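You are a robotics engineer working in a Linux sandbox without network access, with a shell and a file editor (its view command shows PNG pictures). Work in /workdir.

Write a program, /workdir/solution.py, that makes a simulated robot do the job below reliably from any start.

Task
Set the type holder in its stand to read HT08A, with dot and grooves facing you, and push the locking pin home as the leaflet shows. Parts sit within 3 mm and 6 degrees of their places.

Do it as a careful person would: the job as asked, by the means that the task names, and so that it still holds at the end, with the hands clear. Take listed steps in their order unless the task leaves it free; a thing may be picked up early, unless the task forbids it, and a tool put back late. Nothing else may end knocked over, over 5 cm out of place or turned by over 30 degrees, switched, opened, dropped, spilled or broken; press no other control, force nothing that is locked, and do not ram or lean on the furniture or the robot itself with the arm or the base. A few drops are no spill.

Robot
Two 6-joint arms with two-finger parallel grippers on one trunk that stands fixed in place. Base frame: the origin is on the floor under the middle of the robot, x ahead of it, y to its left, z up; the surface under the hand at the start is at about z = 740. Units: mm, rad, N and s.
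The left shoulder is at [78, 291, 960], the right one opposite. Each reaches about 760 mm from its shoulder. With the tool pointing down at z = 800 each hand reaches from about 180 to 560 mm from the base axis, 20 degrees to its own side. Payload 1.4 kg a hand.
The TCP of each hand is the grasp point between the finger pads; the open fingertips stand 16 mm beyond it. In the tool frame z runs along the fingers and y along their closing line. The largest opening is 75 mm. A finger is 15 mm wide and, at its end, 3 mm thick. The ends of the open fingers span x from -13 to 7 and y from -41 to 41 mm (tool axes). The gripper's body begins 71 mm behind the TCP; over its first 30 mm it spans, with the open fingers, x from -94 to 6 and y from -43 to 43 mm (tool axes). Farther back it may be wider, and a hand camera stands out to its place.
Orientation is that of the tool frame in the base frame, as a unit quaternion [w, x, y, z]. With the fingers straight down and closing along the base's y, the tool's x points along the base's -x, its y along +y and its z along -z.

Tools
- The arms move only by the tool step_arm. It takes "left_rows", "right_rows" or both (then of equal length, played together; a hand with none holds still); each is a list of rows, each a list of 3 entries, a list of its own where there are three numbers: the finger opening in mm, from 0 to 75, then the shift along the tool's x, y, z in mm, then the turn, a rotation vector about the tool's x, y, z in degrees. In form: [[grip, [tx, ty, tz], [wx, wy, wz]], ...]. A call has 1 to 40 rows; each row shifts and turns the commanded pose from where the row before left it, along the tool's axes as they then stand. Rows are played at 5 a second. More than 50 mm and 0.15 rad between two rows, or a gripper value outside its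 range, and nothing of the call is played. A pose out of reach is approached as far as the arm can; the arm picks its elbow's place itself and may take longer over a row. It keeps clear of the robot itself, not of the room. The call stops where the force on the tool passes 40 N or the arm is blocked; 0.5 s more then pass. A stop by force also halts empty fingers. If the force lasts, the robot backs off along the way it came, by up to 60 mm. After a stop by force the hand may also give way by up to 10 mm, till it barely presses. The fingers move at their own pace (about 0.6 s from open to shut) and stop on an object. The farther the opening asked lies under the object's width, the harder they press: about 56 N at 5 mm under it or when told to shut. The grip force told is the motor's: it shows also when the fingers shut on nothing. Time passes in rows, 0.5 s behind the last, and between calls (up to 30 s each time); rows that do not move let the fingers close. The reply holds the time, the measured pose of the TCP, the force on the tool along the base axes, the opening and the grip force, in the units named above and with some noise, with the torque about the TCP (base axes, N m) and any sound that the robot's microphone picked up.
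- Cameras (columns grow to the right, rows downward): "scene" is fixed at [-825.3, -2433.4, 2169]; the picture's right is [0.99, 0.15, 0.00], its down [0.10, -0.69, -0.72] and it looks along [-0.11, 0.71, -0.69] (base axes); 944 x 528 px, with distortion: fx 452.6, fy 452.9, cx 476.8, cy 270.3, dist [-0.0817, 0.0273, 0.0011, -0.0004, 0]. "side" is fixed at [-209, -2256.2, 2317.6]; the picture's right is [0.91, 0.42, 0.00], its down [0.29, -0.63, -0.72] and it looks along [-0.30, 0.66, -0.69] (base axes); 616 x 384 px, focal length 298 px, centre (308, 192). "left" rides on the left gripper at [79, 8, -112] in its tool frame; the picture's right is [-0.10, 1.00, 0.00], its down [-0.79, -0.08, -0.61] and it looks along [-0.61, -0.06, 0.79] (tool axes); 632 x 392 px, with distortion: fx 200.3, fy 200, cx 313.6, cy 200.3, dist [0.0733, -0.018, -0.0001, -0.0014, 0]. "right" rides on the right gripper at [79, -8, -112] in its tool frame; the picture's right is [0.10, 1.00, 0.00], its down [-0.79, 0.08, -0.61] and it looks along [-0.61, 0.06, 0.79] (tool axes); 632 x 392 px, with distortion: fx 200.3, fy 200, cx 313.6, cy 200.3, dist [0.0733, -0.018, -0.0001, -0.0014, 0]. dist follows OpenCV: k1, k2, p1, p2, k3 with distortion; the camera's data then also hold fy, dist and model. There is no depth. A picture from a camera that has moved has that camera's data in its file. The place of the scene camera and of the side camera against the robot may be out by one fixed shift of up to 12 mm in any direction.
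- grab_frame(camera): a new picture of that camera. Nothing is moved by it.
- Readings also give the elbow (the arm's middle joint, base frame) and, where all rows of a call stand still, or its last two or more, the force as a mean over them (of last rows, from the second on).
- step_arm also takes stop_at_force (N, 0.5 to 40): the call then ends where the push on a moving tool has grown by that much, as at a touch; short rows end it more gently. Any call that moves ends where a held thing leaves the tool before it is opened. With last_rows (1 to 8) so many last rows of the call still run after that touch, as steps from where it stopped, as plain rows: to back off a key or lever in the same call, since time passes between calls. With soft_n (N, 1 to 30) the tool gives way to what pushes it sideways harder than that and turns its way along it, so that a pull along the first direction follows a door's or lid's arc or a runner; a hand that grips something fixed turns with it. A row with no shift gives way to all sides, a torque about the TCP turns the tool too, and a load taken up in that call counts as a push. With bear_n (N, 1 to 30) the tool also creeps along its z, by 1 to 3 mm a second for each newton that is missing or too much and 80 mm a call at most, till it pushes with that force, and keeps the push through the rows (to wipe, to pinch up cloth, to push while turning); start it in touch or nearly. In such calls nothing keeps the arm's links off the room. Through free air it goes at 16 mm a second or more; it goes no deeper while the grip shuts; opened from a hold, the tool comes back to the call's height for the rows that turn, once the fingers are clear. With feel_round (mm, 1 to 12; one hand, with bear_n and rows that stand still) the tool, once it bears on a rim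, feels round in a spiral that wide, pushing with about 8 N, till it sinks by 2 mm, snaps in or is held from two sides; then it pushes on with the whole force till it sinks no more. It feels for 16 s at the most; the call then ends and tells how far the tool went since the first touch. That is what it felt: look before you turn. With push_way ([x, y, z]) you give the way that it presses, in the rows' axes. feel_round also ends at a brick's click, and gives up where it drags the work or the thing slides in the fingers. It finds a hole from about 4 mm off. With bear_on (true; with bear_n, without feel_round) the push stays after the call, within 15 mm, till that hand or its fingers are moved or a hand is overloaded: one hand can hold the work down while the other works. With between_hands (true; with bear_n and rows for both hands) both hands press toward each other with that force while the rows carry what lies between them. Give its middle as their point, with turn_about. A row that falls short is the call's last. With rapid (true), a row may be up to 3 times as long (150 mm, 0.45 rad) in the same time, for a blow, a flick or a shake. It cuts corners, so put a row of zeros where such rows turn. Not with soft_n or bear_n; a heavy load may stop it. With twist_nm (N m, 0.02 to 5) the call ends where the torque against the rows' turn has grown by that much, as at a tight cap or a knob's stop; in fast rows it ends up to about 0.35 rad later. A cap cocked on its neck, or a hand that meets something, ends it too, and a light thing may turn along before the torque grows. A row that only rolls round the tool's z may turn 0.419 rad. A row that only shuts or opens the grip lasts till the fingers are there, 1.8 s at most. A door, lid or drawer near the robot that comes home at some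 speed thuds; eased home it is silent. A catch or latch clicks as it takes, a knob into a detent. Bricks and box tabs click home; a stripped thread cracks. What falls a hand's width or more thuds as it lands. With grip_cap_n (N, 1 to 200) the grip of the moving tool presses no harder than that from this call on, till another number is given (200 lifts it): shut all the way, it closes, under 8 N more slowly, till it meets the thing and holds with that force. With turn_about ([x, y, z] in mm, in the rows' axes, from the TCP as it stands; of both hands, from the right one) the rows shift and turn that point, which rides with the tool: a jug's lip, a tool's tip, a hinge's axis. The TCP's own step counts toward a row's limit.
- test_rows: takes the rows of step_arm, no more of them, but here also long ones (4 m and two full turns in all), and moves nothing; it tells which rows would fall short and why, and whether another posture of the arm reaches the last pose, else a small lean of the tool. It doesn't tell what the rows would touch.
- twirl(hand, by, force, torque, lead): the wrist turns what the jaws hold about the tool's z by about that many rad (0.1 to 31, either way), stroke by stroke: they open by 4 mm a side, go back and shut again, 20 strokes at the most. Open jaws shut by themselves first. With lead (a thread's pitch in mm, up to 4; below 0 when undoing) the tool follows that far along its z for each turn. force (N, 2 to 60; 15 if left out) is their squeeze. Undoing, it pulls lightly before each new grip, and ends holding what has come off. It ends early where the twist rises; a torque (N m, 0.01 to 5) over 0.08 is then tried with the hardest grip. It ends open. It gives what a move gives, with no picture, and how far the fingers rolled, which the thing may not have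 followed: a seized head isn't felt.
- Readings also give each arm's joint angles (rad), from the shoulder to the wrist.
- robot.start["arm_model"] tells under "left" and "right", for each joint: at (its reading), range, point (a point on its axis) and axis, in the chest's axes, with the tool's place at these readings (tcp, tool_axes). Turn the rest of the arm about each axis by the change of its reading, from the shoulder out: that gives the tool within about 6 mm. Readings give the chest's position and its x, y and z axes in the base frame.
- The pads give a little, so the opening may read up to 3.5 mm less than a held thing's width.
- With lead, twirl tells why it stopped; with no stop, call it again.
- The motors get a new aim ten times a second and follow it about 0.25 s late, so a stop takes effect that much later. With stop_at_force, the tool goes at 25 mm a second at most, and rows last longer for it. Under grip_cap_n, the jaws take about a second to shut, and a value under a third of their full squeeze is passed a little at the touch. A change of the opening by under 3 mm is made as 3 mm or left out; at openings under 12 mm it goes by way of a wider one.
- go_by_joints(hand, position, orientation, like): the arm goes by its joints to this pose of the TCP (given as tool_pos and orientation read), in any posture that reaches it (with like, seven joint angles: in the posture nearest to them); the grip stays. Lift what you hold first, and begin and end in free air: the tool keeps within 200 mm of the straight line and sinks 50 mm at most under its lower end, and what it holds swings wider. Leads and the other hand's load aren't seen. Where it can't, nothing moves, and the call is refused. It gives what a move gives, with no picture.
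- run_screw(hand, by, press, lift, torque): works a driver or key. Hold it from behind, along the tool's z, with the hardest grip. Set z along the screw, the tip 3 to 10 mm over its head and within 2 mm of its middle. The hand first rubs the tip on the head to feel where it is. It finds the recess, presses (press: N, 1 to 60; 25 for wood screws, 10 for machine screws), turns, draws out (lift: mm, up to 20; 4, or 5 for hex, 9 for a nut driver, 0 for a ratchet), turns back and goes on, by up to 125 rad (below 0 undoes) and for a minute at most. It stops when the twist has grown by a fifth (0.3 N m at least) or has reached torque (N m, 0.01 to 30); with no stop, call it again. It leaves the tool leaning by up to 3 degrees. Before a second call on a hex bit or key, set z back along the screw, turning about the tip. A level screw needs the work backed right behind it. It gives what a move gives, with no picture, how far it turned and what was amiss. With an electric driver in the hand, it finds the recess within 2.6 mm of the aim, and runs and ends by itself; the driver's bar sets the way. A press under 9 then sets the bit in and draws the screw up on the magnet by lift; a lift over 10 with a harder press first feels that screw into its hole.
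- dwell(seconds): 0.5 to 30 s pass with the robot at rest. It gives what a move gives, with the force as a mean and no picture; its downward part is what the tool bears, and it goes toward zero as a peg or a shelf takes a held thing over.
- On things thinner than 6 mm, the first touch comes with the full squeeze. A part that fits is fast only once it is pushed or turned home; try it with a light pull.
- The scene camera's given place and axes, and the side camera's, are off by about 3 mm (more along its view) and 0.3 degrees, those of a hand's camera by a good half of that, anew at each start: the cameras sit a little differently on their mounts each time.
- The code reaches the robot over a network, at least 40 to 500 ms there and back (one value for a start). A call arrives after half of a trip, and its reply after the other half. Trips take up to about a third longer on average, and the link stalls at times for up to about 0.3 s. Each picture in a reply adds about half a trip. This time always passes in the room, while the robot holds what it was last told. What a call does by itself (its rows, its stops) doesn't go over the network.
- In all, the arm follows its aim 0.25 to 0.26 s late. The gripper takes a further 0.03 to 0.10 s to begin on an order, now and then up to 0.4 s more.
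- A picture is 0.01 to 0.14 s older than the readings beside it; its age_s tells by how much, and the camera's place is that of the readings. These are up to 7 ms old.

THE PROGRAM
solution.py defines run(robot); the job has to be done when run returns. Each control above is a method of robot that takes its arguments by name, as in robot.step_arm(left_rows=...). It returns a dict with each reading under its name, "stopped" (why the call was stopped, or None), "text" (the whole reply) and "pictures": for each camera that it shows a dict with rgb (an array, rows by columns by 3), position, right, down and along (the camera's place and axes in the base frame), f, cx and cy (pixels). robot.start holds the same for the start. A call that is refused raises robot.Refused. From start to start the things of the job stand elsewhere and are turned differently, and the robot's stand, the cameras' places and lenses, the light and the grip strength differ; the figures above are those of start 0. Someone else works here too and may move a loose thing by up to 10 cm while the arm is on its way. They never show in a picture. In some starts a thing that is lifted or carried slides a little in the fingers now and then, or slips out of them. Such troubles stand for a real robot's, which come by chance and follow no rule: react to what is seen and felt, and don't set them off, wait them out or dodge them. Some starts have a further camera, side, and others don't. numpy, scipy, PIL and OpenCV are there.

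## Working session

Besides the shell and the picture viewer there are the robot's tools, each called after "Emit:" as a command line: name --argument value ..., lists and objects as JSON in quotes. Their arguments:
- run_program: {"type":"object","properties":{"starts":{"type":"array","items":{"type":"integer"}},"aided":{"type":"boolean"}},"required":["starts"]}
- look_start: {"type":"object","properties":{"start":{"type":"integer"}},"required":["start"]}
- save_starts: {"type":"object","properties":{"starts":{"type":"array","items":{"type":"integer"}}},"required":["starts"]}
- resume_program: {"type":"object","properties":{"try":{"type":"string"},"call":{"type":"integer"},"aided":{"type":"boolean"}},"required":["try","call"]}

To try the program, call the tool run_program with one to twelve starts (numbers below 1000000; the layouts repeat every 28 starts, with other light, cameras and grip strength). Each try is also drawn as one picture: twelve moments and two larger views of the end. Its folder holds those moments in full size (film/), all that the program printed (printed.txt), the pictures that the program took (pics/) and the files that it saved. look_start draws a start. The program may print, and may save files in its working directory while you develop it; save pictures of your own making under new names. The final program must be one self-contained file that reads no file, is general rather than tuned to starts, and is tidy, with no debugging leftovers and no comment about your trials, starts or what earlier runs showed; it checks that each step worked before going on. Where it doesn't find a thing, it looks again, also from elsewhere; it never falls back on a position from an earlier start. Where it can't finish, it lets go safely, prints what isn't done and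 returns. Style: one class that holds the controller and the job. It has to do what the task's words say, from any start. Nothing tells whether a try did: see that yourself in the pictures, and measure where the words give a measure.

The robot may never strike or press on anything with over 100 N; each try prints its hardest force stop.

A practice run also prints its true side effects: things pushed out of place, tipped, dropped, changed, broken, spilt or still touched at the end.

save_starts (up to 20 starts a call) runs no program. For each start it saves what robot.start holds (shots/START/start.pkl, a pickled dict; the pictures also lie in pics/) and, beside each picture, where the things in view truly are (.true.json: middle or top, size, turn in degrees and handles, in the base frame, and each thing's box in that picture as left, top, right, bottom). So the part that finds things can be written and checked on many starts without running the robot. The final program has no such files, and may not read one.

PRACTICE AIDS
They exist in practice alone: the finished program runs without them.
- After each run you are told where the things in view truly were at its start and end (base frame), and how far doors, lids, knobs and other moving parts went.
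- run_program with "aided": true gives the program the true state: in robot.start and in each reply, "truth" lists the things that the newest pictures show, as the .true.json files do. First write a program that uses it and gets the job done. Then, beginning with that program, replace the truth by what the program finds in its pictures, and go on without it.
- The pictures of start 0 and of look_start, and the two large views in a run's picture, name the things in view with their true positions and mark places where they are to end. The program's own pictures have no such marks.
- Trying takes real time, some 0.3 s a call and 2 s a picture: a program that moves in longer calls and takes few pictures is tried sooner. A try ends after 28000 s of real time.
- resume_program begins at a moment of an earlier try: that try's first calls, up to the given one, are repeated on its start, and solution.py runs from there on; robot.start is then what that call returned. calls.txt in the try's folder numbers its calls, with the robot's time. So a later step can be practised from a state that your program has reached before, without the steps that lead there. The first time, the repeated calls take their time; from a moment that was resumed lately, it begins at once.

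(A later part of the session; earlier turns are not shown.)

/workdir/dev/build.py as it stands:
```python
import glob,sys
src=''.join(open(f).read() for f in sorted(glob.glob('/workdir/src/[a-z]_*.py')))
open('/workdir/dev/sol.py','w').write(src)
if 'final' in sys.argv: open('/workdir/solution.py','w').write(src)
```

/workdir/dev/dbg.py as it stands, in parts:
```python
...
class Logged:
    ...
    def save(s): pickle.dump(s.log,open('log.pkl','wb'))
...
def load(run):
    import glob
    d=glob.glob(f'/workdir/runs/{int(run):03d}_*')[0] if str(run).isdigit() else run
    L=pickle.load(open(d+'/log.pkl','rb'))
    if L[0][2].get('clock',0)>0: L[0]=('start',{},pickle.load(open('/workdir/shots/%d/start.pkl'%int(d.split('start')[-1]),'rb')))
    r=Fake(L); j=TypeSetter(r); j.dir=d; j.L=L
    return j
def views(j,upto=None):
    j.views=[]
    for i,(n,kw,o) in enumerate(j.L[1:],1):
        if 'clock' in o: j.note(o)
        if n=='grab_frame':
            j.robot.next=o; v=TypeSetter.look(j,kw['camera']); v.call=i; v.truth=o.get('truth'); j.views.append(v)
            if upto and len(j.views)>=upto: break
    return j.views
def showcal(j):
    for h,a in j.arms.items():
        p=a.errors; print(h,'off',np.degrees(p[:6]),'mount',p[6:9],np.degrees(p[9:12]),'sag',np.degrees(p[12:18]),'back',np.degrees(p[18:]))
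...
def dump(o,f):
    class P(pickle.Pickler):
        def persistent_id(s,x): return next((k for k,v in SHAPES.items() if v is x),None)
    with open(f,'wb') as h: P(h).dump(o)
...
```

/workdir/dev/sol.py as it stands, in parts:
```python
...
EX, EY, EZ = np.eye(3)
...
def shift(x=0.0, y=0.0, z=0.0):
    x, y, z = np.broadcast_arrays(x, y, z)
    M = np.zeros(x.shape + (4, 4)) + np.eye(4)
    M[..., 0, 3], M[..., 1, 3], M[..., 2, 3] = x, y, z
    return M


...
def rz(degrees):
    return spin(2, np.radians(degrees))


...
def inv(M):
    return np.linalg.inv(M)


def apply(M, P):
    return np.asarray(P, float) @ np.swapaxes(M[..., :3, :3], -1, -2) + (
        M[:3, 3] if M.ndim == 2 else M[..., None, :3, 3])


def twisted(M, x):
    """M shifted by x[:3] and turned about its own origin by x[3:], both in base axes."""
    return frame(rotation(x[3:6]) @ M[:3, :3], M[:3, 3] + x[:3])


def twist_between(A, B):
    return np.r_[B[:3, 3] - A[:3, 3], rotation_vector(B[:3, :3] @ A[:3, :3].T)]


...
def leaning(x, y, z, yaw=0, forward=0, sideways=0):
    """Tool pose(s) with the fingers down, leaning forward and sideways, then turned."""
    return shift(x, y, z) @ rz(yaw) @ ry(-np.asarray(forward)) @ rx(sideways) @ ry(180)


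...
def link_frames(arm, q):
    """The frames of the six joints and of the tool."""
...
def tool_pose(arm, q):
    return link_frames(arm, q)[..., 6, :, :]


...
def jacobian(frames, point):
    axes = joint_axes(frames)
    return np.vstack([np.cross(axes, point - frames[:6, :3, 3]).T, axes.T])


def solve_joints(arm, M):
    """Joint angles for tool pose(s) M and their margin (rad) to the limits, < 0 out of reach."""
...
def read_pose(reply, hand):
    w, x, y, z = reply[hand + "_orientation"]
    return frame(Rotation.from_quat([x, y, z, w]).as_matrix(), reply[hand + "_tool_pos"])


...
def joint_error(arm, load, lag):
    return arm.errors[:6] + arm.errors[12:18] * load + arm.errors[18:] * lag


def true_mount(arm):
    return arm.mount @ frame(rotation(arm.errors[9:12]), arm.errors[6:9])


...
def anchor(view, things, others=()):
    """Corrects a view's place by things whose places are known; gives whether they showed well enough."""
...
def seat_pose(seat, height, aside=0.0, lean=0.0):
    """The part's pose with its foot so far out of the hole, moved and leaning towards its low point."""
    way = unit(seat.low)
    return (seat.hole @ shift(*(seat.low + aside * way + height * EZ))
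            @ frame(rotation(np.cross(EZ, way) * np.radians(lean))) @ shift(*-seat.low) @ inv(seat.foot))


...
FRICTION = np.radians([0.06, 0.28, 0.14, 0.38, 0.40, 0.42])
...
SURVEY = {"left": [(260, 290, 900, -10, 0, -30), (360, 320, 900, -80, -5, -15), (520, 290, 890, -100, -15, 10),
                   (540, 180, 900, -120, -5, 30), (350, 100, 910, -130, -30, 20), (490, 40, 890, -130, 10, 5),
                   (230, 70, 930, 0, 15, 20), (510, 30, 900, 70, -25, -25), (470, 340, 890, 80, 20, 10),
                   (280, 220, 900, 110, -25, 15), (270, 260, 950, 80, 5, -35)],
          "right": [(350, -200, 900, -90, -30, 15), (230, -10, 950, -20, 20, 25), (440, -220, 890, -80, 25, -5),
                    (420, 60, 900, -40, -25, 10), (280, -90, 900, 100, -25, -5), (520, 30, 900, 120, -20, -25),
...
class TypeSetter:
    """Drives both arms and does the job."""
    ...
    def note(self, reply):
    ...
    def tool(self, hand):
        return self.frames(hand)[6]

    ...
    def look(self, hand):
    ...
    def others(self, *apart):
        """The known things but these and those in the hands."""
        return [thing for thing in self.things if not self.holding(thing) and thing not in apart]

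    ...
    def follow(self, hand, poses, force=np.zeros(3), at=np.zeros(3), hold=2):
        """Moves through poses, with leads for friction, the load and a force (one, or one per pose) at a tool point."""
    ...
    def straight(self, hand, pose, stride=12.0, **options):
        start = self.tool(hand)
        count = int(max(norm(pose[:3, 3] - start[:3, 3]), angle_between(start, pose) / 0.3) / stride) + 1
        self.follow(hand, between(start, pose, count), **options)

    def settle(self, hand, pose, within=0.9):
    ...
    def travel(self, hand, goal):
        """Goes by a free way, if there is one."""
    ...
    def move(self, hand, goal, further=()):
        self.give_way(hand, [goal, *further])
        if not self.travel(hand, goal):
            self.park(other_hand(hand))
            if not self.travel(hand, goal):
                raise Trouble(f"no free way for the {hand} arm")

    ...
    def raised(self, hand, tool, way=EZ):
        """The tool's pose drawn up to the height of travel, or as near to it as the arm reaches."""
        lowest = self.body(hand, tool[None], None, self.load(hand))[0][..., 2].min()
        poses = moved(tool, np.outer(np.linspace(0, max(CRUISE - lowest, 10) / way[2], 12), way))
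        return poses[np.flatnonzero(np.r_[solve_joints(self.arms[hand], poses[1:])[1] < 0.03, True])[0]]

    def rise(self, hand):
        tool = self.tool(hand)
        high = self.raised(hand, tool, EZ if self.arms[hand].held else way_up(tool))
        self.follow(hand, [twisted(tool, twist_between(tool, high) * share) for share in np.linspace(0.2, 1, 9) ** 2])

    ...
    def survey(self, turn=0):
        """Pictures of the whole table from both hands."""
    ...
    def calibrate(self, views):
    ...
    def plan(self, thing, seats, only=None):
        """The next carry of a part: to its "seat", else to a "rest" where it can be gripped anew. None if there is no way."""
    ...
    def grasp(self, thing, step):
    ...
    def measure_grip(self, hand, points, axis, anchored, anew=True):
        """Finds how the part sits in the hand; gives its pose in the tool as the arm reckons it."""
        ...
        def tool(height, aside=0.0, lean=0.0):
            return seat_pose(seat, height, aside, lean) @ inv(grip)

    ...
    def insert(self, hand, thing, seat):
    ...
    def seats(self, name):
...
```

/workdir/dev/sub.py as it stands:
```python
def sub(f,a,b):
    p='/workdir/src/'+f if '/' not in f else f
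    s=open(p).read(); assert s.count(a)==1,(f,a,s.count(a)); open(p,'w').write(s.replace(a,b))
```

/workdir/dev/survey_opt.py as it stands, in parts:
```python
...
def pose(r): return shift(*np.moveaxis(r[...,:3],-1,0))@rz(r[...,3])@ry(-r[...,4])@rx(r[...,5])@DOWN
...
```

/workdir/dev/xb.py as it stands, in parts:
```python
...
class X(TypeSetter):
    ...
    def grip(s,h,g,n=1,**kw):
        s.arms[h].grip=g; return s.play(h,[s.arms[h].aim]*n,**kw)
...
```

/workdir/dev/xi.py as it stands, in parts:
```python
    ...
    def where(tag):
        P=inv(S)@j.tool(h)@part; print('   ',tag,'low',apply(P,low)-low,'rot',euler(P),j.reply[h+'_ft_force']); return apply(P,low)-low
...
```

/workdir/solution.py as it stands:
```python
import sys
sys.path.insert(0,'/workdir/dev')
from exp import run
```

```bash
cd /workdir && cut -c1-330 runs/012_start11/printed.txt | head -40; for r in 013 014 015 016; do echo == $r; cut -c1-200 runs/${r}_start11/printed.txt | head -14; done
```

```text
  settle [-0.17  1.94  0.73  0.25  0.02  0.58] cmd-q [-0.08  0.15 -0.   -0.29  0.1   0.35]
  settle [-0.15  0.96  0.42  0.16 -0.05  0.1 ] cmd-q [-0.13  0.24 -0.04 -0.44  0.19  0.41]
  settle [ 0.35  0.27 -0.98  0.16 -0.05 -0.06] cmd-q [-0.13 -0.02 -0.05 -0.3   0.34  0.35]
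  settle [ 0.15  0.07 -0.78  0.16 -0.05 -0.06] cmd-q [-0.05 -0.25 -0.02 -0.22  0.5   0.33]
  settle [-0.56 -0.33  0.09 -0.31  0.17 -0.22] cmd-q [-0.08 -0.09 -0.13 -0.17  0.2   0.04]
  truth type holder [246.0, 131.0, 773.0] -101.0 0
  settle [-0.99 -1.44  1.63 -0.47  0.18 -0.3 ] cmd-q [ 0.07  0.1   0.09 -0.47  0.09  0.11]
  settle [-0.81 -0.34 -0.45 -0.39  0.1  -0.21] cmd-q [ 0.06  0.31 -0.24 -0.11 -0.25 -0.11]
  settle [ 1.37 -1.76 -0.35 -0.35 -0.02 -0.05] cmd-q [-0.06  0.1  -0.02  0.13 -0.45 -0.27]
  settle [ 0.56 -1.44 -0.14 -0.17 -0.07 -0.02] cmd-q [-0.01 -0.01  0.13  0.31 -0.35 -0.16]
  settle [-0.73  0.38 -0.93 -0.05  0.02 -0.02] cmd-q [-0.    0.01 -0.13  0.64 -0.44 -0.16]
  settle [-0.97  1.86 -0.42  0.33  0.19  0.06] cmd-q [-0.09  0.   -0.3   0.42 -0.41 -0.15]
  truth type holder [246.0, 131.0, 773.0] -101.0 0
clock: 20.9
left_tool_pos: [243.9, 124.2, 805.0]
left_orientation: [0.008, 0.779, 0.627, -0.006]
left_ft_force: [-2.1, 1.8, -0.4]
left_mean force: [-1.53, 1.63, 0.25]
left_torque: [-0.04, 0.04, 0.02]
left_width: 26.9
left_grasp_force: 60.6
left_joint angles: [0.89, 0.262, 0.0, 2.283, 0.579, 1.559, -0.894]
left_elbow: [116.0, 230.8, 1215.0]
right_tool_pos: [302.9, -247.8, 951.9]
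right_orientation: [0.007, 0.024, 1.0, 0.005]
right_ft_force: [1.1, 0.3, 0.3]
right_mean force: [1.22, -0.07, 0.09]
right_torque: [-0.03, 0.04, -0.04]
right_width: 74.9
right_grasp_force: 0.2
right_joint angles: [0.168, 0.065, 0.0, 1.869, 1.192, 1.562, 0.215]
right_elbow: [97.0, -294.0, 1223.2]
left joints allow a turn about the tool's z of: [0.349, -3.142]
chest position: [-0.1, -0.0, 959.9]
chest axes: [[1.0, 0.0, 0.0], [0.0, 1.0, 0.0], [0.0, 0.0, 1.0]]
  truth type holder [247.0, 131.0, 774.0] -101.0 0
lifted | stop None | tcp [242.97 128.26 881.47] F [0.6, 0.1, -6.3] w 26.9 59.7 t 23.5
  truth type holder [248.0, 129.0, 850.0] -101.0 0
  settle [-0.71 -3.04 -0.97 -0.31 -0.13  0.14] cmd-q [ 0.1   0.08 -0.3   0.57 -0.22  0.25]
  settle [ 0.37 -1.25 -0.67 -0.32 -0.13  0.14] cmd-q [ 0.15  0.14 -0.51  1.04 -0.38  0.4 ]
== 013
(0, 0, -5) | stop None | tcp [399.67 360.61 759.12] F [-0.2, -0.1, 2.3] w 10.5 0.1 t 97.6
     [-0.01  0.17  0.24 -0.53  0.25  0.1 ] [-0.69, -0.28, 1.7]
(0, 0, -5) | stop None | tcp [398.86 360.91 754.05] F [-0.2, -1.6, 3.9] w 10.5 0.1 t 99.0
     [-0.06  0.11  0.29 -0.74  0.28  0.04] [-0.06, -0.53, 3.63]
(0, 0, -5) | stop None | tcp [398.26 360.22 753.06] F [3.5, 0.4, 15.8] w 10.5 0.0 t 100.3
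     [ 0.03  0.71  0.32 -1.48  0.3   0.13] [1.86, 0.14, 14.1]
(0, 0, -5) | stop None | tcp [398.45 360.07 752.28] F [-0.2, -1.0, 23.7] w 10.5 0.1 t 101.7
     [ 0.08  1.14  0.66 -2.48  0.34  0.07] [-0.49, -0.37, 22.28]
(0, 0, -5) | stop None | tcp [395.5  359.73 750.23] F [0.5, -0.5, 29.2] w 10.5 0.1 t 103.0
     [ 0.1   1.59  0.57 -3.41  0.43  0.08] [0.18, -0.45, 29.43]
(0, 0, -5) | stop None | tcp [393.42 359.54 746.98] F [-0.1, -1.1, 33.2] w 10.5 0.1 t 104.4
     [ 0.07  1.74  0.66 -4.23  0.41  0.05] [0.43, -0.42, 32.58]
(4, 0, 0) | stop None | tcp [394.48 359.62 747.16] F [-0.5, -0.7, 32.5] w 10.5 0.0 t 105.8
     [-0.02  1.74  0.48 -4.75  0.41  0.07] [-0.65, -0.67, 32.26]
== 014
  settle [-1.17 -0.07 -0.7   0.19  0.27 -0.06] trim [0. 0. 0. 0. 0. 0.]
  settle [-0.62  0.48 -0.41  0.01  0.13 -0.4 ] trim [ 0.08 -0.12  0.04 -0.07 -0.04  0.04]
  settle [ 0.55  0.96 -0.21  0.01  0.14 -0.07] trim [ 0.09 -0.1  -0.05 -0.04 -0.09 -0.14]
  settle [ 2.06 -1.69  0.55 -0.3  -0.27  0.07] trim [-0.05 -0.12 -0.06 -0.06 -0.14 -0.32]
  settle [-1.08  0.51 -0.1   0.16 -0.06  0.23] trim [-0.1  -0.14  0.09  0.03 -0.13 -0.33]
[ 1.71 -1.62  1.6  -0.82 -0.24  0.1 ]
CK above call 11 clock 20.0
  settle [ 1.04 -1.52  0.73 -0.95 -0.19  0.16] trim [-0.01 -0.11  0.01  0.04 -0.05 -0.14]
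  settle [-0.21 -1.64  0.88 -0.29 -0.02 -0.08] trim [-0.09  0.09 -0.15  0.36 -0.39 -0.16]
  settle [-0.31 -0.05  0.2  -0.13  0.12  0.09] trim [-0.04  0.11 -0.05  0.34 -0.5  -0.16]
    hover low [-2.8  -0.45  4.2 ] rot [-0.12  8.87  0.07] [0.1, 0.3, -2.8]
    down low [-3.   -0.23 -7.39] rot [0.06 9.17 0.24] [5.0, -3.2, -4.1]
    slid low [-0.45 -0.02 -6.54] rot [ 0.05  9.68 -0.01] [6.5, -2.1, -3.1]
    upright low [ 0.24  0.12 -8.47] rot [0.19 0.46 0.04] [6.8, -3.5, -5.0]
== 015
Traceback (most recent call last):
  File "/workdir/dev/exp.py", line 3, in run
    j=begin(robot); j.setup(); h='left'; t0=time.time(); arm=j.arms[h]; j.verbose=False
  File "/workdir/dev/xb.py", line 41, in begin
    j=pickle.load(open(f'/workdir/dev/ck/{robot.start["clock"]:.1f}.pkl','rb')); j.robot=r; j.n0=j.nck; j.resumed=True
                  ~~~~^^^^^^^^^^^^^^^^^^^^^^^^^^^^^^^^^^^^^^^^^^^^^^^^^^^^^^^^
FileNotFoundError: [Errno 2] No such file or directory: '/workdir/dev/ck/37.3.pkl'
== 016
/workdir/dev/ck/37.2.pkl ['stopped', 'text', 'clock', 'left_tool_pos', 'left_orientation', 'left_ft_force', 'left_torque', 'left_width', 'left_grasp_force', 'left_joint angles', 'left_elbow', 'right_t
  truth figure zero type [441.0, 230.0, 761.0] -141.0 0
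[[-0.01 -0.9  -0.43 20.37]
 [-1.    0.01  0.01 -4.79]
 [-0.01  0.43 -0.9  33.2 ]
 [ 0.    0.    0.    1.  ]]
 | stop None | tcp [442.34 229.56 778.82] F [-0.5, 2.2, 14.5] w 12.9 50.9 t 53.0
  truth figure zero type [452.0, 228.0, 870.0] -142.0 2
[466.37 100.06 863.33]
  truth figure zero type [470.0, 103.0, 861.0] -91.0 1
CK type above call 44 clock 64.0
offset (0, 0)
    hover low [-2.98 -2.77  4.61] rot [-6.48  6.25 -0.44] [-4.4, 3.2, -1.0]
    down low [-4.53 -4.28 -0.42] rot [-6.66  7.   -0.46] [2.4, -2.0, 9.3]
```

```bash
cd /workdir && cat > dev/todo.py <<'EOF'
name='holder'; T=j.parts[name]; seats=j.seats(name); st=j.plan(T,seats); j.grasp(T,st); j.rise(st.hand); hand=st.hand; seat=st.seat
axis,mouth=seat.hole[:3,2],seat.hole[:3,3]; grip=T.grip; arm=j.arms[hand]
j.move(hand,j.raised(hand,seat_pose(seat,seat.hover,2,0)@inv(grip)))
j.straight(hand,seat_pose(seat,seat.hover,2,0)@inv(grip),8); grip=TypeSetter.measure_grip(j,hand,[mouth+2*axis,apply(T.pose@seat.foot,-EZ)],axis,True,True)
for off in [(0,0),(2,0),(0,2.5),(-2,-2),(3,1),(-1,3),(0,-2),(-2,0)]:
    j.straight(hand,seat_pose(seat,6)@inv(grip),8); j.settle(hand,seat_pose(seat,6)@inv(grip)); grip=TypeSetter.measure_grip(j,hand,[mouth+2*axis,apply(T.pose@seat.foot,-EZ)],axis,True,False)
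    goal=seat.hole@shift(*off,1.5)@inv(grip@seat.foot); j.straight(hand,goal,2); j.settle(hand,goal,0.7)
    t=j.reply['clock']; way=(inv(j.tool(hand))[:3,:3]@-axis).round(3).tolist()
    r=j.note(j.robot.step_arm(**{hand+'_rows':[[0,[0,0,0],[0,0,0]]]*5},bear_n=8,feel_round=5,push_way=way))
    print(off,f1((inv(seat.hole)@j.tool(hand)@grip@seat.foot)[:3,3]),round(r['clock']-t,1),r['stopped'],[l for l in r['text'].split('\n') if not l.startswith(('left_','right_','chest','clock','left j'))],r[hand+'_ft_force'])
    arm.aim=read_pose(r,hand); arm.slack=np.zeros(6); arm.trim=np.zeros(6)
    up=shift(z=8-(inv(seat.hole)@j.tool(hand)@grip@seat.foot)[2,3])@j.tool(hand); j.straight(hand,up,4); print('   up',f1(twist_between(up,j.tool(hand))*[1,1,1,57,57,57]))
EOF
python3 dev/build.py
```

```text
(no output)
```

Emit:
resume_program --try "053_start8" --call 66

```text
start 8: the program ran to its end; ended at 456 s after 133 calls; force stops 0; side effects: type holder is still touched; picture: runs/055_start8/film.png
truly, at the start (base frame, mm): type holder middle [492.0, 332.0, 773.0], turned 169.0 degrees; figure eight type middle [583.0, 167.0, 747.0], turned -179.0 degrees; letter a type middle [485.0, -152.0, 761.0], turned -39.0 degrees; letter h type middle [466.0, -38.0, 761.0], turned -68.0 degrees; figure zero type middle [605.0, 185.0, 761.0], turned -119.0 degrees; letter t type middle [511.0, 162.0, 769.0], turned -125.0 degrees; locking pin middle [395.0, 71.0, 759.0], turned 80.0 degrees; large collet middle [365.0, -345.0, 760.0], turned -90.0 degrees; knurled nut middle [370.0, -425.0, 752.0], turned -90.0 degrees; letter v type middle [383.0, 226.0, 767.0], turned -99.0 degrees; small collet middle [365.0, -280.0, 760.0], turned -90.0 degrees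; letter x type middle [368.0, 135.0, 767.0], turned -99.0 degrees; letter m type middle [421.0, 173.0, 767.0], turned -99.0 degrees; type block middle [395.0, 154.0, 748.0], turned -99.0 degrees; medium collet middle [365.0, -215.0, 760.0], turned -90.0 degrees; chuck body middle [455.0, -218.0, 779.0], turned -90.0 degrees
truly, at the end (base frame, mm): type holder middle [513.0, 108.0, 827.0], turned -90.0 degrees; figure eight type middle [583.0, 167.0, 747.0], turned -179.0 degrees; letter a type middle [485.0, -152.0, 761.0], turned -39.0 degrees; letter h type middle [466.0, -38.0, 761.0], turned -68.0 degrees; figure zero type middle [605.0, 185.0, 761.0], turned -119.0 degrees; letter t type middle [373.0, 363.0, 761.0], turned 90.0 degrees; locking pin middle [395.0, 71.0, 759.0], turned 80.0 degrees; pin rest middle [400.0, -45.0, 752.0], turned -90.0 degrees; letter x type middle [368.0, 135.0, 767.0], turned -99.0 degrees; letter m type middle [421.0, 173.0, 767.0], turned -99.0 degrees; type block middle [395.0, 154.0, 748.0], turned -99.0 degrees; holder block middle [550.0, 250.0, 759.0], turned -90.0 degrees; letter v type middle [383.0, 226.0, 767.0], turned -99.0 degrees; medium collet middle [365.0, -215.0, 760.0], turned -90.0 degrees; chuck body middle [455.0, -218.0, 779.0], turned -90.0 degrees; leaflet middle [792.0, 149.0, 873.0], turned -100.0 degrees
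```

```bash
cd /workdir && ./L 8 | cut -c1-400
```

```text
runs/055_start8
resume 160.3 /workdir/dev/ck/run/8_160.3.pkl
[66 t160] plan holder left c4.8 o43 [  0.    0.  -13.5] x[ 1. -0.  0.] z[ 0. -0. -1.] low [-0.0 -9.0 -0.0]
[68 t166]   place m80 [0.4 -1.8 1.7 -0.7 0.0 -0.0] a0.76 n189 [-0.3 0.5 0.2 -0.1 -0.1 0.0]
[70 t168]   place m64 [0.5 -1.4 2.0 -0.9 -0.2 0.0] a0.77 n189 [-0.2 0.2 -0.1 -0.0 -0.1 -0.1]
(0, 0) [5.1 -2.0 -37.4] 19.7 None ['the left tool went since the first touch: [1.0, -0.7, 0.1]'] [0.7, 4.4, 3.5]
   up [2.0 -4.0 -4.9 -0.7 -0.2 0.2]
(2, 0) [4.1 -4.0 -0.2] 17.5 None ['the left tool went since the first touch: [-2.5, -0.9, 0.4]'] [0.3, -1.4, 2.2]
   up [-2.1 3.7 -1.6 0.8 0.1 -0.5]
(0, 2.5) [-2.1 -1.5 -41.6] 19.8 None ['the left tool went since the first touch: [-1.2, 0.0, 0.6]'] [6.1, -2.7, 5.5]
   up [-0.5 1.0 -2.5 -0.2 -0.1 0.1]
   !! stopped stopped in row 5 (left hand): it sank and bears again, or is held from two sides; the commanded pose is now the measured one call 134
(-2, -2) [0.7 -0.3 -31.4] 12.8 stopped in row 5 (left hand): it sank and bears again, or is held from two sides; the commanded pose is now the measured one ['the left tool wen
   up [-1.7 -0.1 -6.8 0.1 0.6 -0.2]
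(3, 1) [10.7 3.2 -4.0] 17.7 None ['the left tool went since the first touch: [0.3, -5.8, 0.2]'] [5.7, -1.4, 6.0]
   up [-2.1 -1.7 2.4 -0.5 0.5 -0.0]
   !! stopped stopped in row 5 (left hand): it sank and bears again, or is held from two sides; the commanded pose is now the measured one call 166
(-1, 3) [1.7 -1.8 -39.0] 13.5 stopped in row 5 (left hand): it sank and bears again, or is held from two sides; the commanded pose is now the measured one ['the left tool went
   up [-0.8 1.0 -1.4 0.4 0.3 0.2]
(0, -2) [4.4 -4.0 -43.4] 20.2 None ['the left tool went since the first touch: [-0.3, -0.9, 0.2]'] [12.3, 3.6, 4.6]
   up [-4.2 -3.1 -3.7 0.2 1.5 0.4]
(-2, 0) [-3.0 -0.6 -39.9] 19.6 None ['the left tool went since the first touch: [-1.0, 0.0, 1.0]'] [1.5, -2.6, -0.1]
   up [-4.8 3.3 -1.0 1.0 2.0 -0.0]
[199 t456] end 390
```

```bash
cd /workdir && cat > dev/todo.py <<'EOF'
hand='left'; arm=j.arms[hand]; showcal(j); rng=np.random.default_rng(1); D=[]
for base in (leaning(500,110,850,0,15,0), leaning(520,110,850,90,0,20)):
    j.move(hand,base)
    for k in range(30):
        goal=twisted(base,np.r_[rng.normal(size=3)*8,np.radians(rng.normal(size=3)*2)]) if k%3==0 else twisted(goal,np.r_[rng.normal(size=3)*2.5,np.radians(rng.normal(size=3)*.5)])
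        j.straight(hand,goal,6); v=j.look(hand); al=v.pose; ok=anchor(v,j.fixed,j.others(*j.fixed))
        D.append(dict(q=v.q,lag=v.lag,load=v.load,reck=v.reckoned,al=al,an=v.pose,m=v.matches,aim=arm.aim,F=j.reply[hand+'_ft_force'],ok=ok))
pickle.dump((D,arm),open('/workdir/dev/ck/lash.pkl','wb'))
EOF
```

```text
(no output)
```

Emit:
resume_program --try "053_start8" --call 66

```text
start 8: the program ran to its end; ended at 219 s after 61 calls; force stops 0; side effects: none; picture: runs/056_start8/film.png
truly, at the start (base frame, mm): type holder middle [492.0, 332.0, 773.0], turned 169.0 degrees; figure eight type middle [583.0, 167.0, 747.0], turned -179.0 degrees; letter a type middle [485.0, -152.0, 761.0], turned -39.0 degrees; letter h type middle [466.0, -38.0, 761.0], turned -68.0 degrees; figure zero type middle [605.0, 185.0, 761.0], turned -119.0 degrees; letter t type middle [511.0, 162.0, 769.0], turned -125.0 degrees; locking pin middle [395.0, 71.0, 759.0], turned 80.0 degrees; large collet middle [365.0, -345.0, 760.0], turned -90.0 degrees; knurled nut middle [370.0, -425.0, 752.0], turned -90.0 degrees; letter v type middle [383.0, 226.0, 767.0], turned -99.0 degrees; small collet middle [365.0, -280.0, 760.0], turned -90.0 degrees; letter x type middle [368.0, 135.0, 767.0], turned -99.0 degrees; letter m type middle [421.0, 173.0, 767.0], turned -99.0 degrees; type block middle [395.0, 154.0, 748.0], turned -99.0 degrees; medium collet middle [365.0, -215.0, 760.0], turned -90.0 degrees; chuck body middle [455.0, -218.0, 779.0], turned -90.0 degrees
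truly, at the end (base frame, mm): type holder middle [492.0, 332.0, 773.0], turned 169.0 degrees; figure eight type middle [583.0, 167.0, 747.0], turned -179.0 degrees; letter a type middle [485.0, -152.0, 761.0], turned -39.0 degrees; letter h type middle [466.0, -38.0, 761.0], turned -68.0 degrees; figure zero type middle [605.0, 185.0, 761.0], turned -119.0 degrees; letter t type middle [373.0, 363.0, 761.0], turned 90.0 degrees; locking pin middle [395.0, 71.0, 759.0], turned 80.0 degrees; letter m type middle [421.0, 173.0, 767.0], turned -99.0 degrees; type block middle [395.0, 154.0, 748.0], turned -99.0 degrees; letter x type middle [368.0, 135.0, 767.0], turned -99.0 degrees; letter v type middle [383.0, 226.0, 767.0], turned -99.0 degrees; holder block middle [550.0, 250.0, 759.0], turned -90.0 degrees; large collet middle [365.0, -345.0, 760.0], turned -90.0 degrees; knurled nut middle [370.0, -425.0, 752.0], turned -90.0 degrees; pin rest middle [400.0, -45.0, 752.0], turned -90.0 degrees; small collet middle [365.0, -280.0, 760.0], turned -90.0 degrees
```

```bash
cd /workdir && ./L 8 | cut -c1-300; cat > dev/tmp1.py <<'EOF'
from dbg import *
D,arm=pickle.load(open('/workdir/dev/ck/lash.pkl','rb'))
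for i,d in enumerate(D):
    m=inv(true_mount(arm)); qa=solve_joints(arm,d['al']@m)[0]; qn=solve_joints(arm,d['an']@m)[0]
    base=d['q']+joint_error(arm,d['load'],0*d['lag'])
    T0=tool_pose(arm,base)
    print(i,d['m'],'dq',np.degrees(d['q']-D[i-1]['q']).round(1),'al',np.degrees(qa-base).round(2),'tip al',twist_between(T0,d['al']@m)[:3].round(1),'an',twist_between(T0,d['an']@m)[:3].round(1),'model',twist_between(T0,d['reck']@m)[:3].round(1))
EOF
cd dev && python3 tmp1.py | sed 's/  */ /g;s/\[ /[/g' | head -32
```

```text
runs/056_start8
Traceback (most recent call last):
  File "/workdir/dev/exp.py", line 98, in run
    try: exec(open('/workdir/dev/todo.py').read(),{**globals(),'j':j})
  File "<string>", line 3, in <module>
  File "/workdir/dev/sol.py", line 1632, in move
    if not self.travel(hand, goal):
  File "/workdir/dev/sol.py", line 1622, in travel
    self.follow(hand, poses, hold=3)
  File "/workdir/dev/exp.py", line 57, in follow
    super().follow(hand,poses,force,*a,**k); T=s.arms[hand].held
  File "/workdir/dev/sol.py", line 1586, in follow
    raise Trouble(f"a place is out of the {hand} arm's reach")
sol.Trouble: a place is out of the left arm's reach
[127 t219] end 44Traceback (most recent call last):
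  File "/workdir/dev/tmp1.py", line 2, in <module>
    D,arm=pickle.load(open('/workdir/dev/ck/lash.pkl','rb'))
                      ~~~~^^^^^^^^^^^^^^^^^^^^^^^^^^^^^^^^^
FileNotFoundError: [Errno 2] No such file or directory: '/workdir/dev/ck/lash.pkl'
```

```bash
cd /workdir && sed -i 's/leaning(520,110,850,90,0,20)/leaning(500,110,850,-90,0,20)/; s/^pickle.dump/    pickle.dump/' dev/todo.py && cat dev/todo.py | tail -2
```

```text
        D.append(dict(q=v.q,lag=v.lag,load=v.load,reck=v.reckoned,al=al,an=v.pose,m=v.matches,aim=arm.aim,F=j.reply[hand+'_ft_force'],ok=ok))
    pickle.dump((D,arm),open('/workdir/dev/ck/lash.pkl','wb'))
```

Emit:
resume_program --try "053_start8" --call 66

```text
start 8: the program ran to its end; ended at 279 s after 122 calls; force stops 0; side effects: none; picture: runs/057_start8/film.png
truly, at the start (base frame, mm): type holder middle [492.0, 332.0, 773.0], turned 169.0 degrees; figure eight type middle [583.0, 167.0, 747.0], turned -179.0 degrees; letter a type middle [485.0, -152.0, 761.0], turned -39.0 degrees; letter h type middle [466.0, -38.0, 761.0], turned -68.0 degrees; figure zero type middle [605.0, 185.0, 761.0], turned -119.0 degrees; letter t type middle [511.0, 162.0, 769.0], turned -125.0 degrees; locking pin middle [395.0, 71.0, 759.0], turned 80.0 degrees; large collet middle [365.0, -345.0, 760.0], turned -90.0 degrees; knurled nut middle [370.0, -425.0, 752.0], turned -90.0 degrees; letter v type middle [383.0, 226.0, 767.0], turned -99.0 degrees; small collet middle [365.0, -280.0, 760.0], turned -90.0 degrees; letter x type middle [368.0, 135.0, 767.0], turned -99.0 degrees; letter m type middle [421.0, 173.0, 767.0], turned -99.0 degrees; type block middle [395.0, 154.0, 748.0], turned -99.0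 degrees; medium collet middle [365.0, -215.0, 760.0], turned -90.0 degrees; chuck body middle [455.0, -218.0, 779.0], turned -90.0 degrees
truly, at the end (base frame, mm): type holder middle [492.0, 332.0, 773.0], turned 169.0 degrees; figure eight type middle [583.0, 167.0, 747.0], turned -179.0 degrees; letter a type middle [485.0, -152.0, 761.0], turned -39.0 degrees; letter h type middle [466.0, -38.0, 761.0], turned -68.0 degrees; figure zero type middle [605.0, 185.0, 761.0], turned -119.0 degrees; letter t type middle [373.0, 363.0, 761.0], turned 90.0 degrees; locking pin middle [395.0, 71.0, 759.0], turned 80.0 degrees; letter m type middle [421.0, 173.0, 767.0], turned -99.0 degrees; type block middle [395.0, 154.0, 748.0], turned -99.0 degrees; letter x type middle [368.0, 135.0, 767.0], turned -99.0 degrees; letter v type middle [383.0, 226.0, 767.0], turned -99.0 degrees; holder block middle [550.0, 250.0, 759.0], turned -90.0 degrees; large collet middle [365.0, -345.0, 760.0], turned -90.0 degrees; pin rest middle [400.0, -45.0, 752.0], turned -90.0 degrees; knurled nut middle [370.0, -425.0, 752.0], turned -90.0 degrees; small collet middle [365.0, -280.0, 760.0], turned -90.0 degrees
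```

```bash
cd /workdir && cat runs/057_start8/prints.txt 2>/dev/null; ./L 8 | cut -c1-300 | tail -5; cd dev && python3 - <<'EOF'
from dbg import *
D,arm=pickle.load(open('/workdir/dev/ck/lash.pkl','rb')); p=arm.errors; print('off',np.degrees(p[:6]),'sag',np.degrees(p[12:18]),'back',np.degrees(p[18:]),D[0]['load'])
EOF
python3 tmp1.py | sed 's/  */ /g;s/\[ /[/g' | head -30
```

```text
resume 160.3 /workdir/dev/ck/run/8_160.3.pkl
left off [-0.81 -0.48  0.21 -1.01 -0.6   2.42] mount [-0.22  0.95 -2.77] [-0.34 -0.    0.04] sag [ 0.    0.08 -0.13  0.45 -1.53  0.29] back [-0.04 -0.22  0.06  0.01 -0.27 -0.1 ]
right off [ 0.13 -0.1  -1.41  0.21  0.99 -4.21] mount [ 0.81 -0.3  -0.8 ] [ 0.06 -0.02 -0.13] sag [ 0.    0.06  0.11  0.45  0.44 -0.58] back [-0.03 -0.02  0.13 -0.01  0.01 -0.02]
runs/057_start8
[188 t279] end 87
off [-0.81 -0.48  0.21 -1.01 -0.6   2.42] sag [ 0.    0.08 -0.13  0.45 -1.53  0.29] back [-0.04 -0.22  0.06  0.01 -0.27 -0.1 ] [ 0.   12.15  5.59  0.22 -0.03  0.01]
0 167 dq [10.6 9.8 -19.7 13.9 6.9 -83.4] al [-0.13 -0.09 -0.63 0.59 -0.22 0.06] tip al [0.6 -0.6 3.4] an [0.2 -0.9 2.9] model [0.8 0.2 2. ]
1 171 dq [0.1 -0.4 0.5 0.7 -0.1 -0.1] al [-0.08 0.18 -0.78 0.69 -0.06 0.15] tip al [0.4 -0.5 2. ] an [-0.1 -0.8 1.4] model [-1.2 -0.7 -2. ]
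2 169 dq [-0.3 -0. -0.5 0. -0.8 -0.1] al [0.18 0.12 -0.67 0.65 0.03 0.17] tip al [0.8 1.3 1.9] an [0.3 1.1 1.5] model [-0.3 -0.3 -1.5]
3 163 dq [-1.8 0.6 -0.7 1.3 -1.7 -2.5] al [0.19 0.04 -0.78 0.67 0.05 0.15] tip al [1.4 1.1 3.1] an [1.4 0.4 2.2] model [0.5 -0.6 2.1]
4 136 dq [-0.8 -0.4 1.9 -0.7 -0. -0.8] al [0.16 0.14 -0.64 0.6 -0.04 0.14] tip al [0.9 1.3 1.7] an [0.9 0.7 0.9] model [-0.9 -0. -2. ]
5 168 dq [-0.2 1.6 -4.1 2.4 -0.8 -0.6] al [0.18 0.04 -0.75 0.59 0.04 0.11] tip al [1.5 0.9 2.9] an [1.4 0.4 2.3] model [0.4 -0.6 2.1]
6 137 dq [-1. -3.6 7.4 -8.1 -1.5 3.1] al [0.16 0.12 -0.58 0.58 0.06 0.04] tip al [0.7 0.9 1.5] an [0.8 0.7 0.6] model [-0.8 -0.2 -2.1]
7 139 dq [-0.3 -0. -0.5 -0.1 -0.1 0.2] al [0.11 0.07 -0.42 0.47 -0.05 -0. ] tip al [0.5 1. 1.2] an [0.5 0.7 0.2] model [-0.2 -0.4 -1.5]
8 143 dq [0.7 0.1 -0.3 0.2 0.8 0.4] al [-0.14 -0.01 -0.48 0.5 -0.16 0.02] tip al [0. -0.8 2.2] an [-0. -1.2 1.4] model [0.1 0.4 -1.5]
9 167 dq [0.9 1.2 -3.8 2.2 -0.1 -0.1] al [-0.12 0.1 -0.9 0.78 -0.05 0.15] tip al [0.5 -1. 3.2] an [0.5 -1.5 2.2] model [0.8 0. 2.2]
10 153 dq [0.2 0. 1.3 -1.2 1. 0.3] al [-0.09 -0.03 -0.56 0.5 -0.12 0.1 ] tip al [0.5 -0.6 2.7] an [0.4 -1.1 2.3] model [0.3 0.3 1.5]
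11 154 dq [0.3 0.4 -0.2 0.1 0. 0.1] al [-0.17 -0.11 -0.4 0.35 -0.2 -0. ] tip al [0.3 -1.1 2.6] an [0.4 -1.2 2.4] model [0.8 0. 2.1]
12 136 dq [0. -2.2 4.3 0. -0.9 2.3] al [-0.1 0.04 -0.51 0.57 0.06 0.01] tip al [-0.3 -1. 1.9] an [-0.4 -1.5 1.3] model [-1.2 -0.8 -2.1]
13 144 dq [-0.2 -1.2 0.6 -0.8 -0.9 0.6] al [0.12 0.03 -0.38 0.45 0.04 0.04] tip al [0.4 0.8 1.4] an [-0.1 0.4 0.9] model [-0.8 -0.2 -2.1]
14 152 dq [0.2 0.3 -0.4 -0.1 0. 0.3] al [-0.09 -0.09 -0.52 0.54 0.06 0.05] tip al [0.1 -1. 2.9] an [-0.5 -1.6 2.4] model [0.3 -1.4 2. ]
15 162 dq [1.3 6.4 -9.9 6.4 3.7 1.4] al [-0.09 -0.01 -0.75 0.57 -0.15 0.07] tip al [1. -0.7 3.4] an [0.8 -1.1 2.8] model [0.8 0.1 2.1]
16 149 dq [-0.1 -0.4 1.8 -1.4 -0.1 -0.4] al [0.05 0.2 -0.82 0.73 -0.04 0.17] tip al [0.7 0.5 2. ] an [0.6 0.2 1.2] model [-0.5 0.8 -2.1]
17 160 dq [0.1 -1.2 0.3 -0.2 0. 0.6] al [-0.02 0.13 -0.64 0.57 -0.09 0.02] tip al [0.5 -0.1 1.8] an [0.1 -0.5 1.5] model [-0.5 0.6 -2.1]
18 168 dq [-0.5 1.5 -1.9 -0.3 -2.5 -6.4] al [0.18 0.07 -0.9 0.78 0.03 0.14] tip al [1.4 1.1 3.4] an [1.4 0.9 3.5] model [0.6 -0.6 2.1]
19 151 dq [-0. -0. 0.9 -0.9 -0.7 -0.3] al [0.1 0.12 -0.87 0.74 -0.02 0.06] tip al [1.2 0.6 2.8] an [1.1 0.4 2.9] model [-0.8 -0. -2.2]
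20 146 dq [-0.2 2.6 -3.9 1.8 0. 0.1] al [0.2 0.16 -1.04 0.81 -0.02 0.07] tip al [1.8 1.2 3.3] an [1.9 1. 3.3] model [0.5 -0.6 2.2]
21 123 dq [0.2 -9.5 16.7 -8. 1.2 0.3] al [0. 0.09 -0.59 0.66 -0.12 0.04] tip al [0.3 0.3 1.8] an [-0.1 -0.2 1.2] model [-0.5 0.6 -2. ]
22 127 dq [0.2 -1.2 1.5 -1.4 1.1 0.8] al [-0.11 0.02 -0.46 0.53 -0.18 0.06] tip al [0. -0.4 1.8] an [-0.4 -0.8 1.1] model [-0.5 0.6 -2. ]
23 126 dq [-0.6 1. -1.2 0.2 -0.8 -0.1] al [0.2 -0.11 -0.45 0.51 0.05 0.17] tip al [1. 1.3 2.8] an [0.5 0.5 2.1] model [0.6 -0.8 2.1]
24 149 dq [-0.4 6.1 -12.1 8.5 -0.8 2.3] al [0.11 -0.06 -0.52 0.43 -0.04 -0.15] tip al [1.2 0.5 2.8] an [1.2 0.3 2.6] model [0.5 -0.8 2.1]
25 147 dq [0.2 0.6 -0.2 -0.7 0.1 -0.3] al [-0.06 0.17 -1. 0.79 -0.12 0.11] tip al [1.1 -0.6 3. ] an [1.1 -0.7 2.7] model [0.3 -1.5 2.1]
26 135 dq [-0. 0.1 1.2 -0.6 0.1 -0. ] al [-0.02 -0.04 -0.49 0.51 -0.17 0.1 ] tip al [0.5 0.2 2.5] an [0.1 0. 2.4] model [-1.2 -0.8 -2.1]
27 169 dq [0.6 0.1 -4.5 7.4 0.2 -1.5] al [-0.12 0.12 -0.76 0.66 -0.1 0.12] tip al [0.2 -0.8 2.3] an [0.4 -1.1 1.4] model [0.8 0.2 2.1]
28 170 dq [-0.3 -0.1 0.5 -0.1 0.1 -0.8] al [0.14 0.13 -0.8 0.68 -0.1 0.15] tip al [1.2 1.2 2.5] an [1.5 0.7 1.7] model [0.5 1.1 1.5]
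29 152 dq [0.3 -0.8 2. -0.9 0.9 -0.3] al [-0.12 0.25 -0.92 0.8 -0.12 0.16] tip al [0.3 -0.7 2.1] an [0.1 -1.1 1.3] model [-0.5 0.8 -2. ]
```

```bash
cd /workdir/dev && cat > tmp1.py <<'EOF'
from dbg import *
D,arm=pickle.load(open('/workdir/dev/ck/lash.pkl','rb')); m=inv(true_mount(arm))
def play(Q,w):
    s=np.zeros(6); out=[]
    for a,b in zip([Q[0]]+list(Q),Q): s=np.clip(s+(b-a)/w,-1,1); out.append(s)
    return np.array(out)
Q=np.array([d['q'] for d in D]); W=np.r_[1,1,1,150,150,150]
for name,L in [('lag',np.array([d['lag'] for d in D]))]+[(f'play{w}',play(Q,np.radians(w))) for w in (0.02,0.05,0.1,0.2)]+[('none',0*Q)]:
    A=[];b=[]
    for i,d in enumerate(D):
        if i in(0,30): continue
        fr=link_frames(arm,d['q']+joint_error(arm,d['load'],0*d['lag'])); J=jacobian(fr,fr[6,:3,3]); e=twist_between(fr[6],d['al']@m)
        A.append(W[:,None]*np.hstack([J*L[i],np.eye(6)*(i<30),np.eye(6)*(i>=30)])); b.append(W*e)
    A=np.vstack(A);b=np.concatenate(b); x=np.linalg.lstsq(A,b,rcond=None)[0]; r=(b-A@x).reshape(-1,6)
    print(name,np.degrees(x[:6]),'res',r.std(0))
import glob
for f in sorted(glob.glob('ck/cal*.pkl')):
    E,S=pickle.load(open(f,'rb'))
    for h,(p,hue) in E.items(): print(f[6:-4],h[0],'off',np.degrees(p[:6]).round(1),'mount',p[6:9].round(1),'sag',np.degrees(p[13:18]),'back',np.degrees(p[18:]))
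EOF
python3 tmp1.py | sed 's/  */ /g;s/\[ /[/g'
```

```text
lag [-0.11 -0.07 -0. -0.02 -0.05 -0.03] res [0.37 0.42 0.33 0.17 0.17 0.17]
play0.02 [-0.11 -0.07 -0.01 -0.01 -0.04 -0.04] res [0.34 0.38 0.37 0.17 0.15 0.18]
play0.05 [-0.12 -0.08 -0.01 -0.01 -0.05 -0.05] res [0.33 0.36 0.33 0.16 0.14 0.17]
play0.1 [-0.13 -0.08 -0.01 -0.02 -0.06 -0.04] res [0.31 0.28 0.28 0.15 0.14 0.15]
play0.2 [-0.14 -0.08 -0. -0.02 -0.08 -0.04] res [0.3 0.28 0.28 0.17 0.14 0.15]
none [0. 0. 0. 0. 0. 0.] res [0.51 0.92 0.65 0.25 0.25 0.34]
14 l off [0.2 -0.2 0.7 -0.4 0.5 -3.5] mount [-0.2 1.3 0.3] sag [0.02 0.04 0.36 -1.69 0.46] back [-0.06 -0.18 -0.01 0.02 -0.27 -0.1 ]
14 r off [-0.7 -0.3 0.4 0.2 -1. -0.2] mount [0.6 0.6 -1.6] sag [0.03 0.07 0.3 -0.32 0.61] back [-0.11 -0.14 -0.17 -0.02 -0.05 0.01]
20 l off [2.1 0. -0.1 2.4 -0.5 0.3] mount [0.5 -1. -0.3] sag [0.04 0.02 0.58 -0.67 0.13] back [-0. -0.13 0.12 0.04 -0.2 -0.09]
20 r off [2.1 -0.2 -0.5 -2.3 0.1 -0.8] mount [0.4 -1.2 -1.5] sag [0.03 0.01 0.34 0.16 0.37] back [-0.04 -0.08 -0.06 -0.05 0.02 -0.03]
25 l off [-0.3 -0.1 -0.3 -1. -1.1 -0.4] mount [1.1 1.1 -2.7] sag [0.03 -0.03 0.5 -0.75 0.66] back [-0.06 -0.05 0.05 0.02 -0.18 -0.07]
25 r off [0.1 -0.4 -0.7 -1.1 1.2 1.1] mount [0.2 1.7 -5.6] sag [0.05 0.09 0.28 -0.09 0.58] back [-0.03 -0.09 -0.04 -0.03 0.02 -0.03]
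3 l off [-0.7 -0.1 -0.6 -0.4 0.3 0.1] mount [0.5 -0.4 -0.5] sag [0.05 0.04 0.32 -1.38 0.5 ] back [-0.03 -0.13 0.07 -0. -0.23 -0.09]
3 r off [-1.1 -0.2 0.1 1. 0.1 -3.2] mount [2.1 -0.2 -1.7] sag [0.04 0.03 0.37 -0.26 0.11] back [-0.05 -0.09 0. -0.02 0. 0. ]
4 l off [1.7 -0.8 0.8 0.3 4.4 -0.3] mount [-0.5 2.2 -2.5] sag [0.07 -0.03 0.64 0.15 -0.34] back [-0.08 -0.09 0.01 0.03 -0.1 -0.08]
4 r off [-0.2 -0.7 0.6 -0.4 -0.2 -1.4] mount [1.1 0.3 -0.4] sag [0.04 0.06 0.38 -0.23 0.69] back [-0.07 -0.14 -0.14 -0.02 -0.06 -0.01]
6 l off [0.8 -0.8 0.7 -1.3 0.9 -1.4] mount [0.1 1.4 -0.6] sag [0.04 0. 0.5 -0.21 0.11] back [-0.03 -0.14 -0.03 -0.02 -0.11 -0.06]
6 r off [-0.4 -0.5 0. -1.3 -1.5 -0.5] mount [-1.9 0.1 -3.5] sag [0.04 0.04 0.43 0.21 0.85] back [-0.1 -0.1 -0.1 -0.02 -0.07 0.01]
7 l off [-1.4 -0.6 0.5 -1.1 -2.4 -2.2] mount [0.7 0.1 1.1] sag [0.05 -0.04 0.34 -1.23 0.12] back [-0.07 -0.11 0.02 -0.03 -0.22 -0.1 ]
7 r off [-1. -0.2 -0.7 1.1 -1.4 -3.6] mount [2.3 0.8 -0.5] sag [0.05 0.1 0.35 0.2 0.57] back [-0. -0.14 -0.01 0. 0.03 -0.01]
8 l off [-0.8 -0.6 0.4 -1. -0.6 2.4] mount [-0.2 1. -2.6] sag [0.09 -0.15 0.48 -1.62 0.37] back [-0.01 -0.22 0.06 0.01 -0.28 -0.1 ]
8 r off [0.1 -0.1 -1.2 0.2 1. -4.2] mount [0.9 -0.1 -0.8] sag [0.06 0.08 0.39 0.53 -0.5 ] back [-0.02 -0.03 0.11 -0. 0.03 -0.02]
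9 l off [-0.6 -0.2 -1.4 2.4 -3.7 1.5] mount [1. -0.8 0.9] sag [0.09 0.02 0.32 -1.07 0.32] back [-0.04 -0.11 0.15 -0.04 -0.23 -0.11]
9 r off [1.1 -0.7 0.3 -1. 1.2 -0.8] mount [1.5 1.2 -0.1] sag [0.06 0.01 0.39 -0.07 0.42] back [-0.07 -0.05 0.07 0.01 0.05 -0.02]
```

```bash
cd /workdir/dev && cat > tmp1.py <<'EOF'
from dbg import *
D,arm=pickle.load(open('/workdir/dev/ck/lash.pkl','rb')); m=inv(true_mount(arm))
def play(Q,w):
    s=np.zeros(6); out=[]
    for a,b in zip([Q[0]]+list(Q),Q): s=np.clip(s+(b-a)/w,-1,1); out.append(s)
    return np.array(out)
Q=np.array([d['q'] for d in D]); W=np.r_[1,1,1,150,150,150]
C=np.array([solve_joints(arm,d['aim'])[0] for d in D]); E=np.degrees(C-Q); print(E[:12]); print(E[:30].mean(0),E[:30].std(0),E[30:].mean(0),E[30:].std(0)); print(D[5]['load'],D[40]['load'])
P=play(Q,np.radians(.12))
for name,Ls in [('play',[P]),('cmd',[E]),('both',[P,E]),('tanh',[np.tanh(E/np.degrees(FRICTION)*2)])]:
    A=[];b=[]
    for i,d in enumerate(D):
        if i in(0,30): continue
        fr=link_frames(arm,d['q']+joint_error(arm,d['load'],0*d['lag'])); J=jacobian(fr,fr[6,:3,3]); e=twist_between(fr[6],d['al']@m)
        A.append(W[:,None]*np.hstack([J*L[i] for L in Ls]+[np.eye(6)*(i<30),np.eye(6)*(i>=30)])); b.append(W*e)
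    A=np.vstack(A);b=np.concatenate(b); x=np.linalg.lstsq(A,b,rcond=None)[0]; r=(b-A@x).reshape(-1,6)
    print(name,np.degrees(x[:-12]),'res',r.std(0))
EOF
python3 tmp1.py | sed 's/  */ /g;s/\[ /[/g'
```

```text
[[-0.09 0.38 -0.39 0.76 0.32 -0.08]
 [-0.02 -0.26 -0.01 -0.17 -0.01 -0.55]
 [-0.08 -0.78 0.8 -0.92 -0.49 -0.55]
 [-0.07 0.36 -0.24 0.46 -0.47 -0.64]
 [-0.02 -0.44 0.2 -0.47 -0.2 -0.78]
 [-0.15 0.49 -0.33 0.46 -0.51 -0.61]
 [-0.13 -0.53 0.54 -0.92 -0.44 0.42]
 [-0.08 -0.57 0.23 -0.45 -0.33 0.35]
 [-0.15 -0.1 0.15 0.28 0.2 0.57]
 [-0.03 -0.09 0.59 -0.08 -0.02 -0.07]
 [0.01 0.06 0.26 -0.47 0.13 0.41]
 [0.05 0.59 -0.45 0.36 0.39 0.69]]
[-0.03 -0.06 0.01 -0.07 -0.07 -0.09] [0.07 0.39 0.43 0.53 0.37 0.54] [-0.07 -0.01 -0.03 -0.1 -0.12 -0. ] [0.09 0.32 0.22 0.49 0.45 0.5 ]
[0. 12.26 5.56 0.17 0. -0. ] [0. 11.18 5.42 0.39 0.2 -0.04]
play [-0.13 -0.08 -0. -0.02 -0.06 -0.04] res [0.31 0.25 0.28 0.15 0.14 0.14]
cmd [-0.57 -0.23 -0.16 -0.1 0. -0.06] res [0.51 0.82 0.39 0.21 0.18 0.3 ]
both [-0.14 -0.07 -0.01 -0.01 -0.05 0. 0.1 -0.03 -0.02 -0.03 -0.05 -0.08] res [0.3 0.25 0.28 0.15 0.14 0.14]
tanh [-0.04 -0.08 -0.03 -0.03 0.03 -0.03] res [0.49 0.83 0.46 0.24 0.21 0.31]
```

```bash
cd /workdir && cat dev/sub.py && python3 - <<'EOF'
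import sys; sys.path.insert(0,'dev')
from sub import sub
sub('m_ctrl',"""            moved = np.abs(q - arm.q) > 0.003
            arm.lag = np.where(moved, np.sign(q - arm.q), arm.lag)
            arm.q = q
""","""            arm.q, arm.lag = q, np.clip(arm.lag + (q - arm.q) / BACKLASH, -1, 1)
""")
sub('m_ctrl',"CRUISE =","BACKLASH = np.radians(0.1)\nNUDGES = np.radians(0.7) * hadamard(8)[:, 1:7]  # small moves that leave each joint's play on a known side\nCRUISE =")
sub('a_geom',"from scipy.spatial import","from scipy.linalg import hadamard\nfrom scipy.spatial import")
sub('n_find',"""            for place in SURVEY[hand]:
                pose = leaning(*place) @ rz(turn)
                if solve_joints(self.arms[hand], pose)[1] > 0.03 and self.travel(hand, pose):
                    views.append(self.look(hand))
""","""            for k, place in enumerate(SURVEY[hand]):
                pose = leaning(*place) @ rz(turn)
                q, margin = solve_joints(self.arms[hand], pose)
                if margin > 0.03 and self.travel(hand, pose):
                    self.follow(hand, [tool_pose(self.arms[hand], q + NUDGES[k % 8])], hold=1)
                    views.append(self.look(hand))
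""")
EOF
python3 dev/build.py; cat > dev/todo.py <<'EOF'
j.robot.r=Logged(j.robot.r); V=j.survey(); j.robot.r.save(); j.calibrate(V); showcal(j)
print(np.array([v.lag for v in V])); print(np.degrees(np.array([v.scatter for v in V]).std(0)))
EOF
```

```text
def sub(f,a,b):
    p='/workdir/src/'+f if '/' not in f else f
    s=open(p).read(); assert s.count(a)==1,(f,a,s.count(a)); open(p,'w').write(s.replace(a,b))Traceback (most recent call last):
  File "<stdin>", line 3, in <module>
  File "/workdir/dev/sub.py", line 3, in sub
    s=open(p).read(); assert s.count(a)==1,(f,a,s.count(a)); open(p,'w').write(s.replace(a,b))
      ~~~~^^^
FileNotFoundError: [Errno 2] No such file or directory: '/workdir/src/m_ctrl'
```

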